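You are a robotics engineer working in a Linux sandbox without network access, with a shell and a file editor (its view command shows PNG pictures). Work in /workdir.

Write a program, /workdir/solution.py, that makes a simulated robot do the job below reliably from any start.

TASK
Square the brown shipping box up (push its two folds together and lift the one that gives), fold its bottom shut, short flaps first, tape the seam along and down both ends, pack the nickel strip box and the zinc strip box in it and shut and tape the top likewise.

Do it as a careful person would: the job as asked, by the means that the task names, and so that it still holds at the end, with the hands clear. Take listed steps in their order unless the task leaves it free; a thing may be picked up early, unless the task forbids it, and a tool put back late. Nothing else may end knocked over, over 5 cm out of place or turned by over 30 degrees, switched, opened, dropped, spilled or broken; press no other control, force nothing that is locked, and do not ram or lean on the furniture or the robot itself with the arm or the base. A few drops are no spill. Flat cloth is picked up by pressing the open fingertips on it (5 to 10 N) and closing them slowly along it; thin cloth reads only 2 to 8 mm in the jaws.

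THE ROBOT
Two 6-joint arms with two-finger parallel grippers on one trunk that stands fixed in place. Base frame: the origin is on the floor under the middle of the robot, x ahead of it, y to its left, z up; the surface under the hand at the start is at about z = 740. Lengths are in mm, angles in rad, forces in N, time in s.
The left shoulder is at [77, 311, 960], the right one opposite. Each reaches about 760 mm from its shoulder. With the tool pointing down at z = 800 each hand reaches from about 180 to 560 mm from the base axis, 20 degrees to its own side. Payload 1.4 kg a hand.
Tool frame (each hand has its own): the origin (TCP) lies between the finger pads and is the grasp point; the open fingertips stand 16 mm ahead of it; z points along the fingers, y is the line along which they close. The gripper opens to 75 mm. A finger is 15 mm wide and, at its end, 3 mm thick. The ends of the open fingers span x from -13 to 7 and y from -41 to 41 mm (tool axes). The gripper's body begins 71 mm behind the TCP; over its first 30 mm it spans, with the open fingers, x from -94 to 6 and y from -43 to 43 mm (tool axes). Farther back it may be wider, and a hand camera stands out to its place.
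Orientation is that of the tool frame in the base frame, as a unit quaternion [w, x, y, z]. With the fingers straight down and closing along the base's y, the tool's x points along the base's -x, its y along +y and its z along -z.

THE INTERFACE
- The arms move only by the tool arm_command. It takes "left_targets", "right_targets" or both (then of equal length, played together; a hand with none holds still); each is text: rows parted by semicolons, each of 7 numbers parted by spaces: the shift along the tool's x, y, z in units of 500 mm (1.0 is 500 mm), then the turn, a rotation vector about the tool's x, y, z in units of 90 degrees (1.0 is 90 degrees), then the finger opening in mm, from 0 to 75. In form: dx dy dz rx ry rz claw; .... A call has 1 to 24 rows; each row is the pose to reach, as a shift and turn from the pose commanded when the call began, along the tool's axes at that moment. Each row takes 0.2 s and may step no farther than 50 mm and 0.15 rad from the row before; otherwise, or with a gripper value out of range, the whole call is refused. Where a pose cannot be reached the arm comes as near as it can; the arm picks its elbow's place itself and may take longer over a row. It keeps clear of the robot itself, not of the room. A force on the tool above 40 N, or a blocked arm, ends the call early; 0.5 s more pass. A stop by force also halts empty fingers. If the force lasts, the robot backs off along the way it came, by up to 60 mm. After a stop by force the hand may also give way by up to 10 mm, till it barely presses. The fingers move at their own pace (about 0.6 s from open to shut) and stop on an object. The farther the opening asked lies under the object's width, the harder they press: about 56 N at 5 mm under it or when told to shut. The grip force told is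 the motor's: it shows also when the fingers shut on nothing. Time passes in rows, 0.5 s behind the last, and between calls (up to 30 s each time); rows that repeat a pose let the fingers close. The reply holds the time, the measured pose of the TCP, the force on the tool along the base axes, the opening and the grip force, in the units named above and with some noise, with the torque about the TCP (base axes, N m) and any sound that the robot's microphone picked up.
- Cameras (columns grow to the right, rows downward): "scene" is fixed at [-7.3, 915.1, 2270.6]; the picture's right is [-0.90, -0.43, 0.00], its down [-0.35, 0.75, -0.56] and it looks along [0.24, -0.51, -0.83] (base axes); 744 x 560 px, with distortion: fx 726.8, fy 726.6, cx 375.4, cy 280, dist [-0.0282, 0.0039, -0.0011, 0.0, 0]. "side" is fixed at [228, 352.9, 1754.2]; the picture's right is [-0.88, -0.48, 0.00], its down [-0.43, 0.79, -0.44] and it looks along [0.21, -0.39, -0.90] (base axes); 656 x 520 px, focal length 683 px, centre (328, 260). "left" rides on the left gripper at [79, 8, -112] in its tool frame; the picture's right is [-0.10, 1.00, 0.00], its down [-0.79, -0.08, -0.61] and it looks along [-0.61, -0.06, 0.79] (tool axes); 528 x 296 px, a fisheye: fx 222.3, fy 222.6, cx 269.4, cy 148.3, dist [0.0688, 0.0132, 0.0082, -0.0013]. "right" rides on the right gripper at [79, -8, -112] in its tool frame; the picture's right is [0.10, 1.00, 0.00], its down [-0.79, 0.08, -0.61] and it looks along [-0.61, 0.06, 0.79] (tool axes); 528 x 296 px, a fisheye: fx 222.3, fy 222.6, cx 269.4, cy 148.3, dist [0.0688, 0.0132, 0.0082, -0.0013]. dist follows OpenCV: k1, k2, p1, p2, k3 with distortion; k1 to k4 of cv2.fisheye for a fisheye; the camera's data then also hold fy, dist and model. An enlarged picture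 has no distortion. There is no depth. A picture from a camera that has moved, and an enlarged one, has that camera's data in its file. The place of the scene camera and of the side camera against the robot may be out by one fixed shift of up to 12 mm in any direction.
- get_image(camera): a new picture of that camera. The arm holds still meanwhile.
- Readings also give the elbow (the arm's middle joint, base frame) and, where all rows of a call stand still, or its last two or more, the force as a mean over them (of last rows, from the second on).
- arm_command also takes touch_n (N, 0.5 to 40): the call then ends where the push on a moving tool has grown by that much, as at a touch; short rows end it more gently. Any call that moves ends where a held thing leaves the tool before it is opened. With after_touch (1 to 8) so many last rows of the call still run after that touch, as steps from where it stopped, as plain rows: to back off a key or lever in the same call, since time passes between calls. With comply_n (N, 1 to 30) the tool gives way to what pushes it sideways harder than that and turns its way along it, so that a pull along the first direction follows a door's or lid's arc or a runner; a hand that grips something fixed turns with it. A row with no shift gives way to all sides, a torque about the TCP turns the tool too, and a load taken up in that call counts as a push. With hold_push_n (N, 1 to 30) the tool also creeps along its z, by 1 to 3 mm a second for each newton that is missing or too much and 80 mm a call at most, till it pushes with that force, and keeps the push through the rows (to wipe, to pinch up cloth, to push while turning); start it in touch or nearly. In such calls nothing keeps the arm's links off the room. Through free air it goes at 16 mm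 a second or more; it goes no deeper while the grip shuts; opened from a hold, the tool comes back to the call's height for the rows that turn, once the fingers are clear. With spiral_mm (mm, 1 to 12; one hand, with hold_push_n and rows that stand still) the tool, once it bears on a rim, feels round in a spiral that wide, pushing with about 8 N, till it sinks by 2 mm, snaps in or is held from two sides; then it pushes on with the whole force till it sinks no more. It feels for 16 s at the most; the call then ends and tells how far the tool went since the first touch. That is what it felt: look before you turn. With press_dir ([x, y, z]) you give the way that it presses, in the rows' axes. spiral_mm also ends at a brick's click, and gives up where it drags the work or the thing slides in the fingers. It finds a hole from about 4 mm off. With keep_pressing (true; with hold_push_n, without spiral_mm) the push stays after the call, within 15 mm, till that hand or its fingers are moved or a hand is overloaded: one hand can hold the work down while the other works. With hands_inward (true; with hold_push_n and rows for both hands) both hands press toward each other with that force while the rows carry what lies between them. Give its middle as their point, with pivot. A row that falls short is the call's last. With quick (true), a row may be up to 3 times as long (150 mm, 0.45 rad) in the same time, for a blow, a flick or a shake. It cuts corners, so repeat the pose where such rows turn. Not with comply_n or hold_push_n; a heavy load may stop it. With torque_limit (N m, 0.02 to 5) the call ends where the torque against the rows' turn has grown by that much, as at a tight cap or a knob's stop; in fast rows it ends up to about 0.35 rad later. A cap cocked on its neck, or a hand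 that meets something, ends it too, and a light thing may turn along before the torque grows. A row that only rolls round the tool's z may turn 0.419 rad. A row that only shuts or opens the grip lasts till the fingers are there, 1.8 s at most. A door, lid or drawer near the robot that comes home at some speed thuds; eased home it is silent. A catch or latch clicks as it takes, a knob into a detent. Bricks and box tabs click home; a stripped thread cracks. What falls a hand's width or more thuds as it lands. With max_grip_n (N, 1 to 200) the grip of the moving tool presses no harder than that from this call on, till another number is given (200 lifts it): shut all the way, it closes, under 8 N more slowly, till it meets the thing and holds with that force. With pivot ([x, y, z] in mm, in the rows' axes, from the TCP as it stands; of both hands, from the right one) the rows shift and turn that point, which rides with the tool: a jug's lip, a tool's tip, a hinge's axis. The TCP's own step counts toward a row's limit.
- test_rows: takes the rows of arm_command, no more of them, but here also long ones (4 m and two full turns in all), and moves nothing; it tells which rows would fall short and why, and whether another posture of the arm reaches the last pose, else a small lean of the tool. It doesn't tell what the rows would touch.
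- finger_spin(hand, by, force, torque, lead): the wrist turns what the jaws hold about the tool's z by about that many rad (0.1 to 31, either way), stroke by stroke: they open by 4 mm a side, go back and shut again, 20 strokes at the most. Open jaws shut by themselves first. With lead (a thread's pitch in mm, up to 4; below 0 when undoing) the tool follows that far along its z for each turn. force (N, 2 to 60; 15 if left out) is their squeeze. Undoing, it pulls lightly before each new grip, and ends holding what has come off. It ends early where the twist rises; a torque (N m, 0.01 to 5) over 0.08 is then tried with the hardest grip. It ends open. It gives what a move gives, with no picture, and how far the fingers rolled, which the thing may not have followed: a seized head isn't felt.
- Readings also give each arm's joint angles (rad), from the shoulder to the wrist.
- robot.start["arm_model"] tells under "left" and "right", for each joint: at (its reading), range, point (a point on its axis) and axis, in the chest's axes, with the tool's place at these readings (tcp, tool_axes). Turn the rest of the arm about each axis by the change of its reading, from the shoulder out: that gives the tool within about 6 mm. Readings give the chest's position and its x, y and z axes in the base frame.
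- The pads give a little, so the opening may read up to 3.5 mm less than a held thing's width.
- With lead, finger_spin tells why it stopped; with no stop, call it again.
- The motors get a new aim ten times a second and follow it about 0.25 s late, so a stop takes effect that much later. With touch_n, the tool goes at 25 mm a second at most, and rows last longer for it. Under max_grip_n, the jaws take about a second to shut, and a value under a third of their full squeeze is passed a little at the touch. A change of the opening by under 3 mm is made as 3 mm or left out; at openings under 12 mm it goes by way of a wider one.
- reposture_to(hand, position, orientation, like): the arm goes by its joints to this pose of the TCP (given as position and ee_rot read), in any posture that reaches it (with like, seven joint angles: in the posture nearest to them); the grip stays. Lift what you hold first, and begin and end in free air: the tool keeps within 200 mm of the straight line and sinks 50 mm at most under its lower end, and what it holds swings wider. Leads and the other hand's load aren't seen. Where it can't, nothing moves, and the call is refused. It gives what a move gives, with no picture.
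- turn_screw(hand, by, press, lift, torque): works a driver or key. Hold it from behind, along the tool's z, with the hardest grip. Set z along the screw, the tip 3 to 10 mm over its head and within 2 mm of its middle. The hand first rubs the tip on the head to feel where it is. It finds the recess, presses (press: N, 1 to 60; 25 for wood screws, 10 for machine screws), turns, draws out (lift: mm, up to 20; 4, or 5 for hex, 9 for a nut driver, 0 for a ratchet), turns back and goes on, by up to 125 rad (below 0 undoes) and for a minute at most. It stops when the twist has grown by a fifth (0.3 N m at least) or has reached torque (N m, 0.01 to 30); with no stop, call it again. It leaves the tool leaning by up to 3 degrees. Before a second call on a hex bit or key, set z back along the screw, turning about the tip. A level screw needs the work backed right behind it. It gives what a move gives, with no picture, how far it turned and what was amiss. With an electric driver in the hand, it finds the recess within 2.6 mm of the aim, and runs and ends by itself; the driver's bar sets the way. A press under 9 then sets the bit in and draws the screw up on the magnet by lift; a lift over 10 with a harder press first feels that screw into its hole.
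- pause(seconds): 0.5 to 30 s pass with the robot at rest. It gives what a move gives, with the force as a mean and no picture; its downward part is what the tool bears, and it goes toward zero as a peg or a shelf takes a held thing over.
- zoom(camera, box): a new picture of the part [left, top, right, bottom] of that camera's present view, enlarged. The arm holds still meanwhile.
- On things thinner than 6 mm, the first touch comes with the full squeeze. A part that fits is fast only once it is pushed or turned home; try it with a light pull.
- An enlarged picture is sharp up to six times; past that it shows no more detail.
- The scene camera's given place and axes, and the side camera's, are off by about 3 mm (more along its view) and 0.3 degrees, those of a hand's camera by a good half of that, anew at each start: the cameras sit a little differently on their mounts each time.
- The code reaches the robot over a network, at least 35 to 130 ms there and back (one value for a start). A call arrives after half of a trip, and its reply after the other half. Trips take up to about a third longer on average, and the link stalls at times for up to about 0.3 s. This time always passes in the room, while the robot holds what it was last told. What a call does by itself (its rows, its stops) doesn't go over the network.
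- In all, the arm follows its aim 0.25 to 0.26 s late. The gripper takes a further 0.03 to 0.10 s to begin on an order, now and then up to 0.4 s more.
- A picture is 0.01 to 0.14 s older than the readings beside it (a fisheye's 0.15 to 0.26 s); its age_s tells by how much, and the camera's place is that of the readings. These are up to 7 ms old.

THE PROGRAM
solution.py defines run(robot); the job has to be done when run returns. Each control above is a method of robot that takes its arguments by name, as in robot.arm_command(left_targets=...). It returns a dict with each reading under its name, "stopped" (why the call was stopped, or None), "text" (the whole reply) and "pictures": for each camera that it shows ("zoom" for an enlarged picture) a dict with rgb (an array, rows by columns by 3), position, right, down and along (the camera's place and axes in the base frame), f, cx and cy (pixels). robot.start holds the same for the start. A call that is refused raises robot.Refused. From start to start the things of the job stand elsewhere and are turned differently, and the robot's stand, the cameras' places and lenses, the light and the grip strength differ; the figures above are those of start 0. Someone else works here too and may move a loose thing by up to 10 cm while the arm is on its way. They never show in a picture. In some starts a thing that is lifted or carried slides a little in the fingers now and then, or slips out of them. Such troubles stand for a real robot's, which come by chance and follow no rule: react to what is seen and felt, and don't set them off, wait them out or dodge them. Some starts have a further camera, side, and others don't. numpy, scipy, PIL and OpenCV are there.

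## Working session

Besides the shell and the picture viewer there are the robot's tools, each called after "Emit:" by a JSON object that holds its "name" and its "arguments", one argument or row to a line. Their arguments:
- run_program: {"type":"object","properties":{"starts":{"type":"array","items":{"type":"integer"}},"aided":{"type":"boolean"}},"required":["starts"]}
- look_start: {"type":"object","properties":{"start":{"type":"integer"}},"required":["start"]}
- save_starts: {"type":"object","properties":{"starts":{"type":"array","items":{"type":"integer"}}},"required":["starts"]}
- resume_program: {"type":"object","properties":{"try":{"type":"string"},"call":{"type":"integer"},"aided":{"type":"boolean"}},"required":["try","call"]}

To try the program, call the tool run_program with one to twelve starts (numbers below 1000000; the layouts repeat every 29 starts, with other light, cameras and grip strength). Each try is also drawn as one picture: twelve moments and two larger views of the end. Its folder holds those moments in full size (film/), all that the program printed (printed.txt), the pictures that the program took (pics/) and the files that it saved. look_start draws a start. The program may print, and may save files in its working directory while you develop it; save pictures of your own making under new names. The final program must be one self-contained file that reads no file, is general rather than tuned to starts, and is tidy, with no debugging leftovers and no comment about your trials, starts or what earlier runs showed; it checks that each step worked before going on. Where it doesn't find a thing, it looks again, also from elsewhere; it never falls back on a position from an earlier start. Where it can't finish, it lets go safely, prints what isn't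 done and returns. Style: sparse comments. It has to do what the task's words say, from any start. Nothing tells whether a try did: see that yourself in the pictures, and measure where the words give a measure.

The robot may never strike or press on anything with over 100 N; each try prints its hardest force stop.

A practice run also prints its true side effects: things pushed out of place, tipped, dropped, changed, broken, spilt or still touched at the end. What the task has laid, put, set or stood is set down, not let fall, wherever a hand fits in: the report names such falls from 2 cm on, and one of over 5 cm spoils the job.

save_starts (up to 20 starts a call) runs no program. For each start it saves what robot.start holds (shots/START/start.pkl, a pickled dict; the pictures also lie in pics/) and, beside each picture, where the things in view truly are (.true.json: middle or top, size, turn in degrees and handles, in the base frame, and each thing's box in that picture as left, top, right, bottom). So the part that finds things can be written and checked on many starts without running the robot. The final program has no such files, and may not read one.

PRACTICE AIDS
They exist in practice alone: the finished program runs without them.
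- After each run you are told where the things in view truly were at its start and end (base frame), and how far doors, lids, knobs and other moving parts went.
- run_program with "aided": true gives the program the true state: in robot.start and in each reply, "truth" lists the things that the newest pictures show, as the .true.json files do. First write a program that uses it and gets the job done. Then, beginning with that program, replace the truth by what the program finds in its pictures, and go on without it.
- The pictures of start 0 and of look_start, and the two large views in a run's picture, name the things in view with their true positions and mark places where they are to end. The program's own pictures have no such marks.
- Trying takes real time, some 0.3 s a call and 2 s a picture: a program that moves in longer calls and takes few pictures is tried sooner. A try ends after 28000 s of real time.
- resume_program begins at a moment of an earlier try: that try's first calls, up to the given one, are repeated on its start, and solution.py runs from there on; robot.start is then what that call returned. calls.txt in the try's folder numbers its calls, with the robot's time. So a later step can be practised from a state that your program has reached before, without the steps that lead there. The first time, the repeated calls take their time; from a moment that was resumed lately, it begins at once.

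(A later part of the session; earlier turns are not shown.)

```bash
cd /workdir; cat src/h_job.py
```

```text
# ---------------------------------------------------------------- the job

STRIP_MASS, GUN_MASS = 0.15, 0.45
STRIP_GAP, GUN_GAP, CARD_GAP = (45, 57), (15, 28), (0.5, 8)
OFF_CENTRE = -30  # of the grip on a strip box, so that the palm fits between the walls


def apart(a, b):
    return norm(a[:2] - b[:2]), abs(wrap(a[2] - b[2], 180))


class Job(Planner):
    gun_home = None

    def find_lying(self, *shears):
        return self.find_box(lying_box, [np.r_[self.places["box"][:3], shear] for shear in shears], (15, 15, 6, 0.3 if shears == (2.3,) else 8))

    def find_standing(self, end, *flaps):
        """flaps: the likely pairs of angles of the short and the long flaps."""
        guesses = [np.r_[self.places["box"][:3], 90, long, short, long, short] for short, long in flaps or [(0, 0)]]
        return self.find_box(partial(standing_box, end=end), guesses, (15, 15, 6, 3, 8, 8, 8, 8))

    def attempt(self, step, *arguments, arms=None, tries=3):
        """Does a step, backing off and beginning it anew when it goes wrong."""
        for _ in range(tries - 1):
            try:
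                return step(*arguments)
            except Trouble as trouble:
                self.log("retry", trouble)
                self.retreat(*(arms or self.both))
        return step(*arguments)

    def retreat(self, *arms):
        for arm in arms:
            arm.resync()
            if arm.goal.p[2] < 960:
                self.move({arm: arm.goal.but(30 * Z - 35 * arm.goal.R[:, 2])}, step=15)

    def check_grip(self, arm, least, most):
        if not least < arm.gap < most:
            arm.unload()
            raise Trouble("the %s hand does not hold what it should" % arm.name)

    def set_down(self, arm, goal, least, most, gap=75):
        self.move({arm: goal.but(20 * Z, gap=0)}, step=12, hold=2)
        self.firm_up(arm)
        self.move({arm: goal.but(-1.5 * Z, gap=0, force=arm.goal.force)}, step=8, hold=2)
        self.log("down", arm.lag(), arm.goal.force)
        self.check_grip(arm, least, most)
        arm.unload()
        self.move({arm: arm.goal.but()})
        self.grip(arm, gap)

    def strip_margins(self, name, x, *grip):
        goal = on_strip(x, *grip)
        return self.margins(self.left, [goal, goal.but(70 * Z)], ("arm", "table", "box", name)) + 15

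    def take_strip(self, name, pitches=(0,), along=0):
        """Picks a strip box up; returns the hand's pitch on it."""
        arm, x = self.left, self.find_loose(name)
        turn, pitch = best_of(product((0, 180), pitches), lambda o: [self.strip_margins(name, x, *o, along), 40 - abs(o[1]) / 2])
        self.travel(arm, on_strip(x, turn, pitch, along).but(65 * Z), hold=2)
        fit = self.fit_loose(name, [self.look(arm)], x)
        if not fit.good or norm(fit.x[:2] - x[:2]) > 12:
            raise Trouble("the %s strip box has been moved" % name)
        goal = on_strip(fit.x, turn, pitch, along)
        self.move({arm: [goal.but(30 * Z), goal]}, step=15)
        self.grip(arm, 0)
        self.check_grip(arm, *STRIP_GAP)
        arm.mass, arm.held = STRIP_MASS, in_hand(STRIP, on_strip((0, 0, 0), 0, pitch, along, 0))
        del self.obstacles[name]
        self.move({arm: arm.goal.but(50 * Z)}, step=15)
        self.check_grip(arm, *STRIP_GAP)
        return pitch

    def stow(self, name, area):
        """Moves a strip box out of the work area, to where the left hand can take it from straight above."""
        def room(spot):
            blocks = on_table(STRIP, spot)
            return [distance(corners(blocks), area).min() + 15, self.room(blocks, ("arm", "box", "shelf", name)) - 15,
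                    self.support(spot, (50, 26)) + 10]

        def reach(spot, *grip):
            return max(self.strip_margins(name, spot, turn, *grip).min() for turn in (0, 180))

        spots = [vec(*spot) for spot in product(range(210, 600, 25), np.arange(self.bounds[1, 1] - 40, -60, -25), (0, 90))]
        spots = sorted(spots, key=lambda spot: -worst(room(spot)))[:60]
        pitch = self.take_strip(name, (0, 10, -10, 20, -18, 30))
        spot = best_of(spots, lambda spot: [*room(spot), reach(spot, pitch), reach(spot, 0, OFF_CENTRE)])
        goal = on_strip(spot, best_of((0, 180), lambda turn: self.strip_margins(name, spot, turn, pitch)), pitch)
        self.log("stow", name, spot, pitch, room(spot), reach(spot, pitch), reach(spot, 0, OFF_CENTRE))
        self.travel(self.left, goal.but(55 * Z, gap=0))
        self.set_down(self.left, goal, *STRIP_GAP)
        self.note(name, spot)
        self.move({self.left: self.left.goal.but(70 * Z, force=0 * Z)})

    def within_reach(self, name):
        return max(self.strip_margins(name, self.places[name], turn, 0, OFF_CENTRE).min() for turn in (0, 180)) > 22

    def clear_table(self):
        area = self.work_area()
        for name in sorted(STRIPS, key=lambda name: -self.places[name][1]):
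            if distance(corners(on_table(STRIP, self.places[name])), area).min() < 8 or not self.within_reach(name):
                self.attempt(self.stow, name, area)

    def drag(self, x):
        """Slides and turns the flat box to its site under two fingertips."""
        site = self.sites["flat"]
        places = sweep(x[:3], vec(*site[:2], x[2] + np.clip(wrap(site[2] - x[2]), -100, 100)), (0, -70))

        def way(arm, slant, lean, pitch):
            spot = Rz(slant - (places[0][2] + places[-1][2]) / 2) @ Y * 100 * arm.side + (0, -70, 7)
            return [Goal(from_local(place, spot), Rx(-arm.side * lean) @ Ry(-pitch) @ DOWN, 0, -4 * Z) for place in places]

        def margins(arm, *option):
            return np.r_[self.margins(arm, way(arm, *option)[::3], ("arm", "table", "box")), 35 - abs(option[0]) / 4]

        slants = {slant: {arm: best_of(product([slant], (15, 30), (0, 15, 30)), lambda o: margins(arm, *o)) for arm in self.both}
                  for slant in (0, 20, -20)}
        choice = best_of(slants.values(), lambda options: [margins(arm, *options[arm]) for arm in self.both])
        ways = {arm: way(arm, *choice[arm]) for arm in self.both}
        self.log("drag", list(choice.values()), [margins(arm, *choice[arm]).min() for arm in self.both])
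        self.meet({arm: goals[0].but(60 * Z, force=0 * Z) for arm, goals in ways.items()})
        self.move({arm: [goals[0].but(force=0 * Z), goals[0]] for arm, goals in ways.items()}, step=15, hold=2)
        self.move(ways, step=12, hold=2)
        self.firm_up(*self.both)
        self.log("dragged", *[arm.lag() for arm in self.both], *[arm.goal.force for arm in self.both])
        self.move({arm: [arm.goal.but(force=0 * Z), arm.goal.but(60 * Z, force=0 * Z)] for arm in self.both})

    def meet(self, goals):
        """Brings the hands to where a step on the box begins, and sees that the box is still there."""
        for arm, goal in goals.items():
            self.travel(arm, goal, hold=2)
        self.confirm_box(*self.both)

    def place_flat(self):
        def margin(x):
            return worst(self.squaring_margins(np.r_[x[:3], self.sites["bottom flaps"][:2]]))

        for _ in range(5):
            x = self.find_lying(2.3)
            if margin(x) > min(margin(self.sites["flat"]) - 8, 15) and apart(x, self.sites["flat"])[0] < 50:
                self.sites["flat"] = x[:3]
                self.clear_table()
                return x
            self.clear_table()
            self.park(self.left)
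            self.drag(x)
            self.places["box"] = self.sites["flat"]
        raise Trouble("the flat box does not follow the fingers")

    def pop(self, x):
        """Pushes the two folds together and lifts the one that gives; returns where the box is then."""
        left, right = self.both
        self.meet({left: framed(x, backstop(111, 50)), right: framed(x, lifter(-251, 50, 0))})

        def go(a=None, b=None, **options):
            self.move({arm: framed(x, goals) for arm, goals in ((left, a), (right, b)) if goals}, **options)

        def local(arm):
            return to_local(x, arm.point(arm.goal.at))

        go(backstop(111, 3, (0, 0, -2)), lifter(-251, 3, 0, (0, 0, -2)), step=15, hold=2)
        floor, stop = local(right)[2], local(left)[1]
        go(b=[lifter(-249, floor + 5, 0), lifter(-216, floor + 4, 0)], step=5)
        fold = local(right)[1]
        go(b=lifter(fold - 6, 16, 0))
        self.grip(right, 7)
        go(b=lifter(fold - 2, 5, force=(0, 0, -2)), step=5, hold=2)
        go(backstop(111, 3, (0, -6, -2)), lifter(fold, 5, force=(0, 8, 0)))
        go(b=lifter(fold, 33, force=(0, 8, 0)), step=5)
        go(backstop(111, 3, (0, -18, -2)), lifter(fold, 33, force=(0, 18, -1.8)), hold=2)
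        self.log("pop", floor, stop, fold, local(left), local(right))
        if local(right)[1] > fold + 20 or local(right)[2] < 20:
            raise Trouble("the fold did not rise")
        x = np.r_[x[:2] + Rz(x[2])[:2, 1] * (fold + 235), x[2]]
        go(framed((0, -fold - 235, 0), backstop(111, 3, (0, -4, -2)), 0), rising_wall(20, 4), step=8)
        return x

    def raise_wall(self, x, shear):
        """With the left fingertip behind the box, takes the wall past upright so that it springs back square."""
        left, right = self.both
        self.move({right: framed(x, [rising_wall(angle) for angle in range(int(shear) + 5, 91, 5)])})
        self.move({left: [left.goal.but(Rz(x[2]) @ shift, force=0 * Z) for shift in (vec(0, 25, 35), vec(0, 130, 130))]})
        self.move({right: framed(x, on_fold(90, 4))}, hold=2)
        self.move({right: framed(x, [on_fold(a, 4) if a < 112 else on_fold(a, 0, 132) for a in range(95, 141, 5)])}, hold=3)
        self.wait(5)
        self.move({right: framed(x, [*(on_fold(a) for a in range(135, 109, -5)), on_fold(100, 0, 160), on_fold(90, 0, 190)])})

    def trim_square(self, x):
        """Rocks the box by its upper fold until it stands square."""
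        goal = 90 + np.clip((90 - x[3]) * 1.2, -25, 25)
        self.meet({self.right: framed(x, on_fold(x[3], 0, 175))})
        self.move({self.right: framed(x, [on_fold(x[3], 0, 150), on_fold(x[3], 4)])}, step=8, hold=2)
        self.move({self.right: framed(x, [on_fold(a, 4) for a in np.linspace(x[3], goal, 6)])}, step=8, hold=4)
        self.move({self.right: framed(x, [on_fold((goal + 90) / 2, 0, 150), on_fold(90, 0, 190)])}, step=8)

    def square_up(self):
        x = self.pop(self.places["box"])
        self.raise_wall(x, 20)
        self.places["box"] = x
        for _ in range(5):
            x = self.find_lying(90)
            if abs(x[3] - 90) < 2.5:
                return
            self.trim_square(x)
        raise Trouble("the box does not stay square")

    def stand_up(self):
        arm, x, site = self.right, self.places["box"], self.sites["bottom flaps"]
        self.meet({arm: framed(x, HOOKING[0])})
        self.move({arm: framed(x, HOOKING[1:3])}, step=15)
        self.move({arm: framed(x, HOOKING[3:])}, step=10)
        self.grip(arm, 0)
        self.check_grip(arm, *CARD_GAP)
        *carry, down, away = raising(x[:3], crosswise(site))
        self.move({arm: carry}, step=20)
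        self.move({arm: down}, step=5, hold=2)
        self.grip(arm, 40)
        self.move({arm: away})
        self.places["box"] = site

    def shift_box(self, x, site, end):
        """Takes the standing box by a long flap and turns it to a site."""
        def way(option):
            arm, side, facing_, turn, pitch = option
            grip = Goal((0, 72 * side, 25), Rz(facing_) @ Ry(-pitch) @ DOWN, 50, at=(0, 0, 0))
            return [framed(place, grip, RIM[end]) for place in sweep(x[:3], vec(site[0], site[1], turn))]

        def margins(option):
            goals = way(option)
            return [self.margins(option[0], goals[::2] + [goals[0].but(70 * Z), goals[-1].but(70 * Z)], MOVABLE),
                    60 - abs(option[3] - x[2]) / 4 - abs(option[4]) / 2]

        nearest = x[2] + wrap(site[2] - x[2], 180)
        turns = {nearest, nearest - 180 * np.sign(nearest - x[2])} if abs(nearest - x[2]) > 60 else {nearest}
        option = best_of(product(self.both, (-1, 1), (0, 180), turns, (0, 15, 30, -12)), margins)
        self.log("shift", option[0].name, option[1:], np.min(margins(option)[0]))
        arm, goals = option[0], way(option)
        self.meet({arm: goals[0].but(70 * Z)})
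        self.move({arm: goals[0]}, step=20, hold=2)
        self.grip(arm, 0)
        self.check_grip(arm, *CARD_GAP)
        self.move({arm: [goal.but(10 * Z, gap=0) for goal in goals] + [goals[-1].but(-Z, gap=0)]}, step=15, hold=2)
        self.grip(arm, 40)
        self.move({arm: arm.goal.but(70 * Z)})

    def place_standing(self, end, name, margins, *flaps):
        """Looks at the box, and moves it to the named site unless the work can be done where it stands."""
        site = self.sites[name]
        enough = min(worst(margins(site, end)) - 6, 14)
        for _ in range(4):
            x = self.find_standing(end, *flaps)
            margin = worst(margins(np.r_[x[:2], site[2] + wrap(x[2] - site[2], 180), site[3:]], end))
            self.log("place", name, site, margin, enough)
            if margin > enough and apart(x, site)[0] < 40 or np.less(apart(x, site), (5, 2)).all():
                return x
            self.shift_box(x, site, end)
            self.places["box"] = site
        raise Trouble("the box does not follow the hand")

    def fold_short(self, end):
        """Bends both short flaps far in, so that they spring back no farther than to nearly shut."""
        frame = crosswise(self.place_standing(end, end + " flaps", self.short_flap_margins))

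        def go(poses, **options):
            self.move({arm: framed(frame, [on_short(arm.side, *p) for p in poses], RIM[end]) for arm in self.both}, **options)

        self.meet({arm: framed(frame, on_short(arm.side, 95, -35, 35), RIM[end]) for arm in self.both})
        go([(66, -25, 35), (62, -10, 35)], step=15)
        go([(60, 0, 35), (60, 15, 35, 2), (60, 30, 35, 3), (60, 45, 35, 3.5), (60, 60, 35, 4)], step=8)
        go([(56, 75, 30, 4), (56, 90, 30, 4), (52, 105, 22, 5), (52, 123, 22, 5), (52, 140, 22, 5)], step=8)
        self.log("short", *[to_local(frame, arm.point(), RIM[end]) for arm in self.both])
        self.wait(60)
        go([(52, angle, 25) for angle in (120, 100, 80, 60, 30)] + [(100, 0, 25)], step=15)

    def fold_long(self, end):
        """Shuts the long flaps and leaves the left fingertip holding both; returns the place of the seam."""
        left, right = self.both
        x, height = lengthwise(self.place_standing(end, end, self.sealing_margins, (78, 0))), RIM[end]

        def go(poses, **options):
            self.move({arm: framed(x, [on_long(arm.side, *p) for p in poses], height) for arm in self.both}, **options)

        def tips():
            return vec(*(to_local(x, arm.point(), height)[1] for arm in self.both))

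        self.meet({arm: framed(x, on_long(arm.side, 95, -35), height) for arm in self.both})
        go([(68, -25), (64, -10)], step=15)
        go([(62, 0), (62, 15, 5), (62, 22, 7)], step=6, hold=3)
        self.log("long", tips())
        if np.ptp(tips()) > 104:  # the long flaps have met the short ones, which give way slowly
            go([(60, 20, 12)], step=6, hold=3)
            for i in range(60):
                if np.ptp(tips()) < 90:
                    break
                self.wait(4)
            self.log("waited", i * 4, tips())
        go([(60, 35, 7), (58, 45, 7), (55, 60, 6), (52, 75, 6), (50, 90, 7)], step=6)
        self.wait(12)
        self.log("shut", *[to_local(x, arm.point(), height) for arm in self.both])
        if max(arm.point()[2] for arm in self.both) > height + 15:
            raise Trouble("the long flaps do not go down")
        x = np.r_[from_local(x, tips().mean() * Y)[:2], x[2]]
        self.move({left: framed(x, [on_long(1, 54, 70), on_long(1, 54, 45), holding(-70, 10, 62), holding(-70, -9, 52)], height)}, step=15)
        self.move({left: framed(x, [holding(-70, -9, 30), holding(-70, -9, 10, 4), holding(-70, -9, 0, 9)], height)}, step=8, hold=2)
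        self.move({left: left.goal.but(force=-13 * Z), right: [right.goal.but(force=0 * Z), framed(x, on_long(-1, 70, 45), height)]}, step=15)
        self.places["box"], self.obstacles["box"], self.box_shape = x, shut_box(x, end), partial(shut_box, end=end)
        self.log("held", to_local(x, left.point(), height))

    def grasp_gun(self, x, lean, lift):
        arm, grip = self.right, on_handle(lean)
        goal = framed(x, grip)
        self.travel(arm, goal.but(-75 * goal.R[:, 2]), hold=2)
        fit = self.fit_loose("gun", [self.look(arm), self.look("scene")], x)
        if not fit.good or norm(fit.x[:2] - x[:2]) > 12:
            raise Trouble("the gun has been moved")
        self.move({arm: framed(fit.x, grip)}, step=15, hold=2)
        self.log("at gun", arm.lag())
        self.grip(arm, 0)
        self.check_grip(arm, *GUN_GAP)
        self.gun_home = fit.x if self.gun_home is None else self.gun_home
        self.handle, self.places["gun"] = grip, fit.x
        arm.mass, arm.mass_at, arm.held = GUN_MASS, grip.R.T @ (ROLLER + (-110, 55, 0) - grip.p), in_hand(GUN, grip)
        del self.obstacles["gun"]
        self.move({arm: arm.goal.but(lift * Z)}, step=15, hold=2)
        self.check_grip(arm, *GUN_GAP)

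    def shift_gun(self, x, place):
        self.grasp_gun(x, best_of(range(-6, 31, 3), lambda lean: [self.gun_margins(p, lean) for p in (x, place)]), 20)
        self.lay_gun(place)

    def take_gun(self, lean):
        """Takes the gun by its handle, after laying it farther out if the hand has no room to lean."""
        def margins(place):
            return [self.gun_margins(place, lean), self.room(on_table(GUN, place), ("gun", "shelf")) + 10,
                    self.support(place, (60, 50)) + 20, 55 - norm(place - x) / 8]

        x = self.find_loose("gun")
        if self.gun_margins(x, lean).min() < 28:
            self.shift_gun(x, best_of([x + (dx, dy, 0) for dx in range(-100, 181, 20) for dy in (-40, 0, 40)], margins))
            x = self.find_loose("gun")
        self.grasp_gun(x, lean, 120)

    def lay_gun(self, x):
        arm, goal = self.right, framed(x, self.handle)
        if arm.goal.tcp[2] > TABLE + 100:
            self.travel(arm, goal.but(110 * Z, gap=0))
        self.set_down(arm, goal, *GUN_GAP)
        self.note("gun", x)
        self.move({arm: arm.goal.but(-70 * goal.R[:, 2], force=0 * Z)}, step=15)

    def return_gun(self):
        for _ in range(3):
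            x = self.find_loose("gun")
            if norm(x[:2] - self.gun_home[:2]) < 25 and abs(wrap(x[2] - self.gun_home[2])) < 12:
                return
            self.shift_gun(x, self.gun_home)
        raise Trouble("the gun is not back in its place")

    def watch_taping(self, grip):
        """Sees from the fixed camera where the box stands and how far the gun has slid in the grip."""
        view, pose = self.look("scene"), self.right.pose()
        view.play = 0 * view.play
        box = Fit(self.box_shape, self.places["box"], (5, 5, 1.2), [view], "card", reaches=(8, 6, 4, 3, 3))
        if box.score > 0.45 and box.matched > 30:
            self.places["box"] = box.x
        view.clear[:] = True
        gun = Fit(lambda x: carried(GUN_UNDER, slid(grip, x), *pose), np.zeros(6), (4, 1.5, 4, 0.5, 3, 0.7), [view], "red",
                  reaches=(12, 8, 6, 4, 3, 2, 2), spacing=3)
        moved = norm(roller_in(slid(grip, gun.x)) - roller_in(grip))
        if gun.score > 0.4:
            self.handle = slid(grip, gun.x * max(0, 1 - 4 / moved))
        self.seen = box.score, gun.score, gun.x[[0, 2, 4]], moved

    def tape(self, end, depth):
        """Rolls the gun up the far wall, along the seam and down the near wall, and cuts the tape."""
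        left, right = self.both
        height, last, grip, pull, aside = RIM[end], CORNER + depth, self.handle, 0, False

        def roller():
            return to_local(self.places["box"], right.point(roller_in(self.handle)), height)

        def on_box(goals):
            return framed(self.places["box"], goals, height)

        def go(*goals, **options):
            self.move({right: on_box(goals)}, **options)

        self.travel(right, on_box(taping(grip, -CORNER, 25).but(40 * Z)), hold=2)
        self.watch_taping(grip)
        go(taping(self.handle, -CORNER, 15), taping(self.handle, -last, 10), step=12, hold=2)
        self.watch_taping(grip)
        self.firm_up(right)
        self.log("roller", roller(), self.probe(height))
        go(taping(self.handle, -last).but(force=-5 * X), step=4, hold=2)
        self.sounds = ""
        for i in range(200):
            if i % 8 == 7:
                self.watch_taping(grip)
            self.check_grip(right, *GUN_GAP)
            p = roller()
            way = way_of(p)
            on, normal, _ = track(way)
            sunk = np.clip((p - on) @ normal, -8, 8)
            if i % 8 == 7:
                self.log("roll", way, p[1], sunk, pull, self.probe(height))
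            if way >= last - 1 or "snap" in self.sounds:
                break
            if way > -35 and not aside:
                aside = True
                go(taping(self.handle, way, -sunk).but(force=-6 * Z))
                self.move({left: on_box([holding(-70, -9, 0), holding(-70, 0, 25), holding(-50, 56, 25), holding(0, 56, 15),
                                         holding(0, 56, 0, 12)])}, step=15)
            _, normal, tangent = track(way + 4)
            press = (2.5 if HALF_RUN - 2 < abs(way + 4) < CORNER + 4 else 5) - 0.6 * max(0, pull - 3)
            goals = [taping(self.handle, way + 4, -0.8 * sunk, share * np.clip(0.7 * p[1], -4, 4)) for share in (1, 0.5, 0)]
            goal = max(goals, key=lambda goal: min(right.solve(on_box(goal))[1], 8))
            go(goal.but(force=press * normal + pull * tangent), step=7, hold=0)
            pull = np.clip(pull + np.clip(0.12 * (way + 4 - way_of(roller())), -1, 0.5), -1, 6)
        for slope in range(40, 70, 4):
            if "snap" not in self.sounds:
                go(taping(self.handle, way, slope=slope).but(p=p, force=(3, 0, -1)))
                self.log("cut", slope, roller(), self.sounds[-30:])
        go(taping(self.handle, way, 22, slope=48), step=8)
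        go(taping(self.handle, CORNER, 25, slope=48).but(70 * Z), step=15)
        self.move({left: [left.goal.but(force=0 * Z), left.goal.but(50 * Z, force=0 * Z)]})
        if way < last - 12:
            raise Trouble("the tape does not reach down the near end")

    def probe(self, *a):
        pass

    def turn_over(self):
        """Lifts the box between two fingertips low on its walls, so that it swings over, and sets it down."""
        x = lengthwise(self.find_box(partial(shut_box, end="bottom"), [self.places["box"]], (15, 15, 6)))
        site, below = self.sites["landing"], 84
        start, half, bias = RIM["bottom"] + 2 - below, 73, np.zeros(3)

        def goals(place, z, out=0, squeeze=9):
            return {arm: framed(place, pinching(arm.side, -8, 0, half + out, squeeze), z).but(bias * arm.side) for arm in self.both}

        def span():
            return norm(self.left.point(self.left.goal.at) - self.right.point(self.right.goal.at))

        self.meet(goals(x, start + 110, 45, 0))
        self.move(goals(x, start, 25, 0), step=20)
        self.move(goals(x, start, 5, 0), step=10)
        self.move(goals(x, start, -5, 0), step=4)
        self.move(goals(x, start, -5), hold=2)
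        half = span() / 2
        x = np.r_[x[:2] + np.mean([arm.lag() @ Rz(x[2])[:, 1] for arm in self.both]) * Rz(x[2])[:2, 1], x[2]]
        self.log("pinch", half, x)
        radius, over = np.hypot(110, below), site - (52, 0, 0)
        way = [(*x, start), (*x, 935), (*over, 935), (*over, TABLE + radius * cos(20))]
        way += [(*(over + radius * (sin(a) - sin(20)) * X), TABLE - 2 + radius * cos(a)) for a in (35, 45, 52.6)]
        for a, b in zip(np.array(way), np.array(way[1:])):
            count = pieces(norm(b - a) / 16)
            for *place, z in np.linspace(a, b, count + 1)[1:]:
                self.move(goals(place, z), step=8, turn=0.07, hold=0)
                uneven, across = (self.left.lag() - self.right.lag()) / 2 + bias, Rz(place[2])[:, 1]
                bias = np.clip(bias - 0.6 * (uneven - across * (uneven @ across)), -25, 25)
                if span() < 2 * half - 15:
                    raise Trouble("the box has slipped from the fingers")
            self.log("swing", b, span() - 2 * half, bias)
        self.move(goals(place, z, 0, 0), step=5)
        self.move(goals(place, z, 25, 0), step=5)
        self.move(goals(place, z + 130, 50, 0))
        self.places["box"] = site

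    def pack(self, name, along):
        arm, x = self.left, self.find_standing("top")
        if not self.within_reach(name):
            self.stow(name, self.obstacles["box"])
        self.take_strip(name, along=OFF_CENTRE)
        place = np.r_[from_local(lengthwise(x), along * X)[:2], x[2]]
        goal = best_of([on_strip(place, turn, 0, OFF_CENTRE, TABLE + 2 * CARD).but(gap=0) for turn in (90, -90)],
                       lambda goal: self.margins(arm, [goal, goal.but(180 * Z)], ("table", *MOVABLE)))
        self.log("pack", self.margins(arm, [goal, goal.but(180 * Z)], ("table", *MOVABLE)), goal.R[:, 0])
        self.meet({arm: goal.but(175 * Z)})
        self.check_grip(arm, *STRIP_GAP)
        self.firm_up(arm)
        self.move({arm: goal.but(60 * Z, force=arm.goal.force)}, step=15)
        self.set_down(arm, goal, *STRIP_GAP, gap=60)
        self.move({arm: arm.goal.but(150 * Z, force=0 * Z)}, step=15)
```

```bash
cd /workdir; cat src/c_see.py src/d_things.py
```

```text
# ---------------------------------------------------------------- seeing

# Each colour as a depth in u = log(R/G), v = log(B/G): positive inside.
COLOURS = {
    "card": lambda u, v: np.minimum(u - v - 0.35, 0.45 - u - v),
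    "red": lambda u, v: np.minimum(u - 0.55, u + v - 0.4),
    "nickel": lambda u, v: np.minimum(v - u - 0.42, -0.17 - u),
    "zinc": lambda u, v: np.minimum(-0.55 - u - v, -0.25 - u),
    "table": lambda u, v: np.minimum(np.minimum(-0.1 - u - v, 0.5 + u + v), 0.3 - np.abs(u - v)),
}
CARD_CHROMA = vec(0.27, -0.33)
# Spreads of the six joint offsets, the base shift, and the camera's shift and turn on its mount.
HAND_ERROR = np.r_[rad([0.5, 0.7, 0.7, 2.5, 2.5, 2.5]), [0.8] * 3, [1.7] * 3, rad([0.17] * 3)]
HAND_PLAY = np.r_[rad([0.08, 0.12, 0.12, 0.3, 0.35, 0.3]), [0.5] * 3, [0.1] * 3, rad([0.03] * 3)]
FIXED_ERROR = np.r_[[0] * 9, [8] * 3, rad([0.3] * 3)]
FIXED_PLAY = FIXED_ERROR / 4
BLEED = 0.4  # px by which a colour may reach beyond its edge


class Eye:
    def __init__(self, name, arm=None):
        self.name, self.arm, self.mount_error, self.cast = name, arm, np.zeros(6), np.zeros(2)
        self.play = HAND_PLAY if arm else FIXED_PLAY
        self.spread = np.diag(HAND_ERROR if arm else FIXED_ERROR)
        if arm:  # the readings are true near the middle of an arm's reach
            p, _, axes, points = arm.chain.links(arm.chain.solve(vec(300, 300 * arm.side, 800), DOWN)[0])
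            self.spread[6:9, :6] = -np.cross(axes, p - points).T * HAND_ERROR[:6]

    @property
    def error(self):
        return np.r_[self.arm.error if self.arm else np.zeros(9), self.mount_error]

    @error.setter
    def error(self, values):
        self.mount_error = values[9:]
        if self.arm:
            self.arm.error = values[:9]


class View:
    def __init__(self, eye, picture, arms):
        self.eye, self.play, self.lens = eye, eye.play, {k: v for k, v in picture.items() if k != "rgb"}
        self.p, self.R = vec(*picture["position"]), aim(vec(*picture["along"]), vec(*picture["right"]))
        if eye.arm:
            self.joints = eye.arm.joints
            p, R = eye.arm.chain.pose(self.joints)
            self.mount = R.T @ (self.p - p), R.T @ self.R
        else:
            self.mount = self.p, self.R
        self.settle(eye.error)
        rgb = cv2.GaussianBlur(picture["rgb"].astype(np.float32), (0, 0), 0.8) + 4
        self.chroma, self.light = np.log(rgb[..., ::2] / rgb[..., 1:2]), rgb.max(2)
        hidden = np.zeros(rgb.shape[:2], np.uint8)
        for arm in arms:
            for i, part in enumerate(arm.parts(arm.joints + arm.error[:6], arm.gap)):
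                part = part[(part - self.p) @ self.R[:, 2] > 0.1 * norm(part - self.p, axis=1)]
                if len(part) > 2 and (arm is not eye.arm or i < 3):
                    cv2.fillConvexPoly(hidden, cv2.convexHull(np.int32(self.project(part))), 1)
        self.clear = (cv2.dilate(hidden, np.ones((7, 7))) == 0) & (cv2.erode(self.light, np.ones((3, 3))) > 14)

    def settle(self, error):
        """Sets the camera's pose for these errors; returns how it shifts and turns with each."""
        p, R, J = np.zeros(3), np.eye(3), np.zeros((6, 15))
        if self.eye.arm:
            p, R, axes, points = self.eye.arm.chain.links(self.joints + error[:6])
            J[:3, :6], J[3:, :6] = np.cross(axes, p + R @ self.mount[0] - points).T, axes.T
        J[:3, 6:9], J[:3, 9:12], J[3:, 12:] = np.eye(3), R, R
        self.p, self.R = p + error[6:9] + R @ (self.mount[0] + error[9:12]), R @ rot(error[12:]) @ self.mount[1]
        return J

    def project(self, points):
        lens, local = self.lens, (points - self.p) @ self.R
        if lens.get("model") == "fisheye":
            r = norm(local[:, :2], axis=1) + 1e-9
            a = np.minimum(np.arctan2(r, local[:, 2]), 1.5)
            flat = local[:, :2] * (a * np.polyval([*lens["dist"][::-1], 1], a * a) / r)[:, None]
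        else:
            k1, k2, p1, p2, k3 = lens.get("dist", np.zeros(5))
            x, y = np.clip(local[:, :2] / np.maximum(local[:, 2:], 1), -1.5, 1.5).T
            r = x * x + y * y
            gain = np.polyval([k3, k2, k1, 1], r) + 2 * p1 * y + 2 * p2 * x
            flat = np.c_[x * gain + p2 * r, y * gain + p1 * r]
        return flat * (lens["f"], lens.get("fy", lens["f"])) + (lens["cx"], lens["cy"])

    def depth(self, colour):
        """How far inside a colour each pixel is; NaN where the robot is in the way."""
        u, v = np.moveaxis(self.chroma - self.eye.cast, 2, 0)
        return np.where(self.clear, COLOURS[colour](u, v), np.nan).astype(np.float32)

    def outline(self, blocks, spacing):
        """Points on the silhouette of the blocks: block index, place in it, pixel and outward normal."""
        index, place, along = [], [], []
        for i, j in product(range(len(blocks)), range(3)):
            n = int(2 * norm(blocks[i, j + 1]) / spacing + 0.5)
            for a, b, t in product((-1, 1), (-1, 1), (np.arange(n) + 0.5) / max(n, 1) * 2 - 1):
                index.append(i)
                place.append((1, *np.roll((t, a, b), j)))
                along.append(unit(blocks[i, j + 1]))
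        index, place = np.array(index), np.array(place)
        points = np.einsum("nk,nkd->nd", place, blocks[index])
        rays = points - self.p
        out = np.cross(rays, along)
        out *= (0.3 * norm(rays, axis=1) / self.lens["f"] / (norm(out, axis=1) + 1e-9))[:, None]
        plus, minus = hits(self.p, rays + out, blocks), hits(self.p, rays - out, blocks)
        keep = plus != minus
        points, out = points[keep], (out * np.where(plus, -1, 1)[:, None])[keep]
        pixels = self.project(points)
        tangent = self.project(points + np.array(along)[keep]) - pixels
        normal = tangent[:, ::-1] * (1, -1) / (norm(tangent, axis=1)[:, None] + 1e-9)
        normal *= np.sign(((self.project(points + out) - pixels) * normal).sum(1))[:, None]
        return index[keep], place[keep], pixels, normal


def sample(image, pixels):
    if not pixels.size:
        return np.zeros(pixels.shape[:2])
    pixels = pixels.astype(np.float32)
    return cv2.remap(image, pixels[..., 0], pixels[..., 1], cv2.INTER_LINEAR, borderValue=np.nan)


def edge_offsets(depth, pixels, normals, reach):
    """Along each normal, how far off the colour ends; NaN where it doesn't, and whether it was in view."""
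    t = np.arange(-reach - 2, reach + 3)
    d = sample(depth, pixels[:, None] + normals[:, None] * t[:, None])
    ends = (d[:, :-3] > 0) & (d[:, 1:-2] > 0) & (d[:, 2:-1] <= 0) & (d[:, 3:] <= 0)
    offsets = np.where(ends, t[1:-2] + d[:, 1:-2] / np.maximum(d[:, 1:-2] - d[:, 2:-1], 1e-6), np.inf)
    offsets = offsets[np.arange(len(d)), np.abs(offsets).argmin(1)]
    return np.where(np.isinf(offsets), np.nan, offsets), np.isfinite(d[:, reach:reach + 5]).all(1)


class Fit:
    """Fits a shape's silhouette to the edges of its colour in some views, with the play of each camera.

    `x` are the shape's parameters, `spread` how well they are known, `score` the share of the outline that fits.
    With `calibrate`, the errors of the arms and cameras are found along with them."""

    def __init__(self, shape, x, spread, views, colour, calibrate=False, reaches=(24, 16, 10, 6, 4, 3, 3), spacing=9):
        x, spread, n = vec(*x), vec(*spread), len(x)
        eyes = list(dict.fromkeys(view.eye for view in views)) if calibrate else []
        size = n + 16 * len(views) + 15 * len(eyes)
        maps = np.zeros((len(views), 15, size))
        for i, view in enumerate(views):
            maps[i, :, n + 15 * i:n + 15 * i + 15] = np.diag(view.play)
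            if calibrate:
                j = n + 16 * len(views) + 15 * eyes.index(view.eye)
                maps[i, :, j:j + 15] = view.eye.spread
        depths, z = [view.depth(colour) for view in views], np.zeros(size)
        for reach in reaches:
            now = x + z[:n] * spread
            blocks = shape(now)
            changes = np.array([shape(now + 0.01 * d) - blocks for d in np.diag(spread)]) * 100
            H, g, self.counts = np.eye(size), -z, []
            for bleed, (view, depth, A) in enumerate(zip(views, depths, maps), n + 15 * len(views)):
                twist = view.settle(A @ z + (0 if calibrate else view.eye.error)) @ A
                index, place, pixels, normals = view.outline(blocks, spacing)
                offsets, shown = edge_offsets(depth, pixels + normals * BLEED * z[bleed], normals, reach)
                found = np.isfinite(offsets)
                self.counts.append(((np.abs(offsets[shown]) < 2).sum(), shown.sum()))
                index, place, pixels, normals, offsets = (a[found] for a in (index, place, pixels, normals, offsets))
                points = np.einsum("nk,nkd->nd", place, blocks[index])
                slope = np.stack([((view.project(points + d) - pixels) * normals).sum(1) for d in np.eye(3)], 1)
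                J = -np.c_[slope, np.cross(points - view.p, slope)] @ twist
                J[:, :n], J[:, bleed] = np.einsum("nk,pnkd,nd->np", place, changes[:, index], slope), BLEED
                weight = 1 / (1 + (offsets * 4 / reach) ** 2) / (0.8 + reach / 8) ** 2
                H, g = H + (J.T * weight) @ J, g + (J.T * weight) @ offsets
            z = z + np.linalg.solve(H, g)
        self.x, self.spread = x + z[:n] * spread, np.sqrt(np.diag(np.linalg.inv(H))[:n]) * spread
        self.blocks = shape(self.x)
        self.matched, shown = np.sum(self.counts, axis=0)
        self.score = self.matched / max(shown, 15)
        self.play = norm(z[n:n + 15 * len(views)].reshape(-1, 15), axis=1)
        self.errors = {eye: eye.spread @ e for eye, e in zip(eyes, z[size - 15 * len(eyes):].reshape(-1, 15))}
        for view in views:
            view.settle(view.eye.error)


CELL, MARGIN = 5, 60
GRID = np.stack(np.meshgrid(np.arange(0, 900, CELL), np.arange(-800, 600, CELL), indexing="ij"), 2)


def plan_view(views, colour, height):
    """How many of the views show a colour at each point of a level grid."""
    points = np.dstack([GRID, np.full(GRID.shape[:2], height)]).reshape(-1, 3)
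    return sum(np.float32(sample(view.depth(colour), view.project(points).reshape(GRID.shape)) > 0) for view in views)


def best_place(points, images, yaws, near, within):
    """The place and turn on the grid at which the points, each on its image, gather most."""
    far, best = 1e4 * (norm(GRID - vec(*near), axis=2) > within), (-np.inf, None)
    for yaw in yaws:
        total = -far
        for (i, j), image in zip(np.round((points @ Rz(yaw).T)[:, :2] / CELL).astype(int) + MARGIN, images):
            total = total + image[i:i + GRID.shape[0], j:j + GRID.shape[1]]
        if total.max() > best[0]:
            best = total.max(), vec(*GRID.reshape(-1, 2)[total.argmax()], yaw)
    return best[1]


def search(blocks, views, colour, yaws, near=(400, -100), within=480):
    """Where on the table most of a shape shows its colour."""
    pitch = norm(np.ptp(corners(blocks), axis=0)) / 14
    points = np.vstack([b[0] + np.array(list(product(*[np.linspace(-0.9, 0.9, 2 + int(2 * norm(h) / pitch))
                                                       for h in b[1:]]))) @ b[1:] for b in blocks])
    points = points[np.unique(np.round(points / pitch * 2), axis=0, return_index=True)[1]]
    heights = TABLE + np.round(points[:, 2] / 12) * 12
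    votes = {z: np.pad(plan_view(views, colour, z) - plan_view(views, "table", z) / 2, MARGIN) for z in np.unique(heights)}
    return best_place(points, [votes[z] for z in heights], yaws, near, within)


def find_table(views, seed):
    """The table's bounds, and the place of the leaflet that hides its far part."""
    green = np.uint8(plan_view(views, "table", TABLE) > 1)
    solid = cv2.morphologyEx(green, cv2.MORPH_OPEN, np.ones((5, 5)))
    count, labels = cv2.connectedComponents(cv2.dilate(solid, np.ones((9, 9))))
    solid *= np.isin(labels, labels[norm(GRID - seed[:2], axis=2) < 260]).astype(np.uint8)
    rows, columns = np.flatnonzero(solid.sum(1) > 16), np.flatnonzero(solid.sum(0) > 16)
    bounds = GRID[rows[[0, -1]], columns[[0, -1]]]
    rim = [(vec(0, y, 0), -X) for y in range(-200, 201, 10)] + [(vec(x, 210 * k, 0), Y * k) for x in range(10, 70, 10) for k in (-1, 1)]
    points = np.array([p + out * d for d in (6, 16, -6, -16) for p, out in rim])
    image = np.pad(np.float32(green), MARGIN)
    images = [image] * (2 * len(rim)) + [-2 * image] * (2 * len(rim))
    return bounds, best_place(points, images, range(-24, 25, 2), (620, bounds[:, 1].mean() + 80), 220)
# ---------------------------------------------------------------- the things

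LONG, SHORT, CARD, FLAP = 200.0, 140.0, 3.5, 70.4
HINGE = (46.0, 42.0)  # of the long and short flaps, from the middle of the walls
FLAP_WIDTH = (195.0, 132.0)


def carton(shear=90, upper=(0, 0, 0, 0), lower=(0, 0, 0, 0)):
    """Walls and flaps about the middle of the box, x along the long walls; sides in the order -y, +x, +y, -x."""
    edges = [LONG * X, SHORT * vec(cos(shear), sin(shear), 0)]
    blocks = []
    for i in range(4):
        sign, kind = 1 if i < 2 else -1, i % 2
        along = unit(edges[kind]) * sign
        out = cross(along, Z)
        middle = edges[1 - kind] * (sign if kind else -sign) / 2 + out * CARD / 2
        blocks.append([middle, edges[kind] / 2 + along, out * CARD / 2, Z * HINGE[kind]])
        for end, angle in ((1, upper[i]), (-1, lower[i])):
            tip = Z * end * cos(angle) - out * sin(angle)
            blocks.append([middle + Z * end * HINGE[kind] + tip * FLAP / 2, along * FLAP_WIDTH[kind] / 2,
                           cross(along, tip) * CARD / 2, tip * FLAP / 2])
    return np.array(blocks)


def lying(shear=2.3):
    """The box on a long wall, its bottom towards -x; the origin is under the middle of that wall."""
    blocks = carton(shear)
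    blocks[:, 0] += vec(cos(shear), sin(shear), 0) * SHORT / 2 + Y * CARD
    return blocks @ np.c_[-Y, Z, -X].T


def on_table(blocks, x):
    return placed(blocks, Rz(x[2]), vec(x[0], x[1], TABLE))


RISE = {"bottom": HINGE[0] + FLAP, "top": HINGE[0] + 1}
RIM = {end: TABLE + rise + HINGE[0] for end, rise in RISE.items()}


def lying_box(x):
    """x: place, turn and shear."""
    return on_table(lying(*x[3:]), x)


def standing_box(x, end):
    """The box with that end up. x: place, turn of the long walls, shear and the four upper flaps' angles."""
    x = np.r_[x, (90, 0, 0, 0, 0)[len(x) - 3:]]
    return on_table(placed(carton(x[3], x[4:], [90 * (end == "top")] * 4), np.eye(3), Z * RISE[end]), x)


def shut_box(x, end):
    return standing_box(np.r_[x, [90] * 5], end)


def disc(centre, radius, half):
    return [block(centre, (radius * cos(15), radius * sin(15), half), Rz(a)) for a in range(0, 180, 30)]


STRIP = np.array([block((0, 0, 18), (50, 26, 18))])
# The gun as it lies, x towards its head: the red handle and hub from above and from below, then all of it.
HANDLE = block((-88, -16.5, 29), (64, 10, 15))
GUN_RED, GUN_UNDER = (np.array([HANDLE, *disc((36, 9.5, z), 36, 1)]) for z in (54.5, 4.5))
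GUN = np.array([HANDLE, *disc((37, 9, 29), 54, 29)[::2], block((105, -42, 29), (50, 21, 29))])
ROLLER = vec(141.5, -50.5, 29)
# The leaflet's sloping face and what is behind it, from the middle of its foot.
LEAFLET = np.array([block(Ry(20) @ vec(40, 0, 141), (40, 212, 141), Ry(20))])
```

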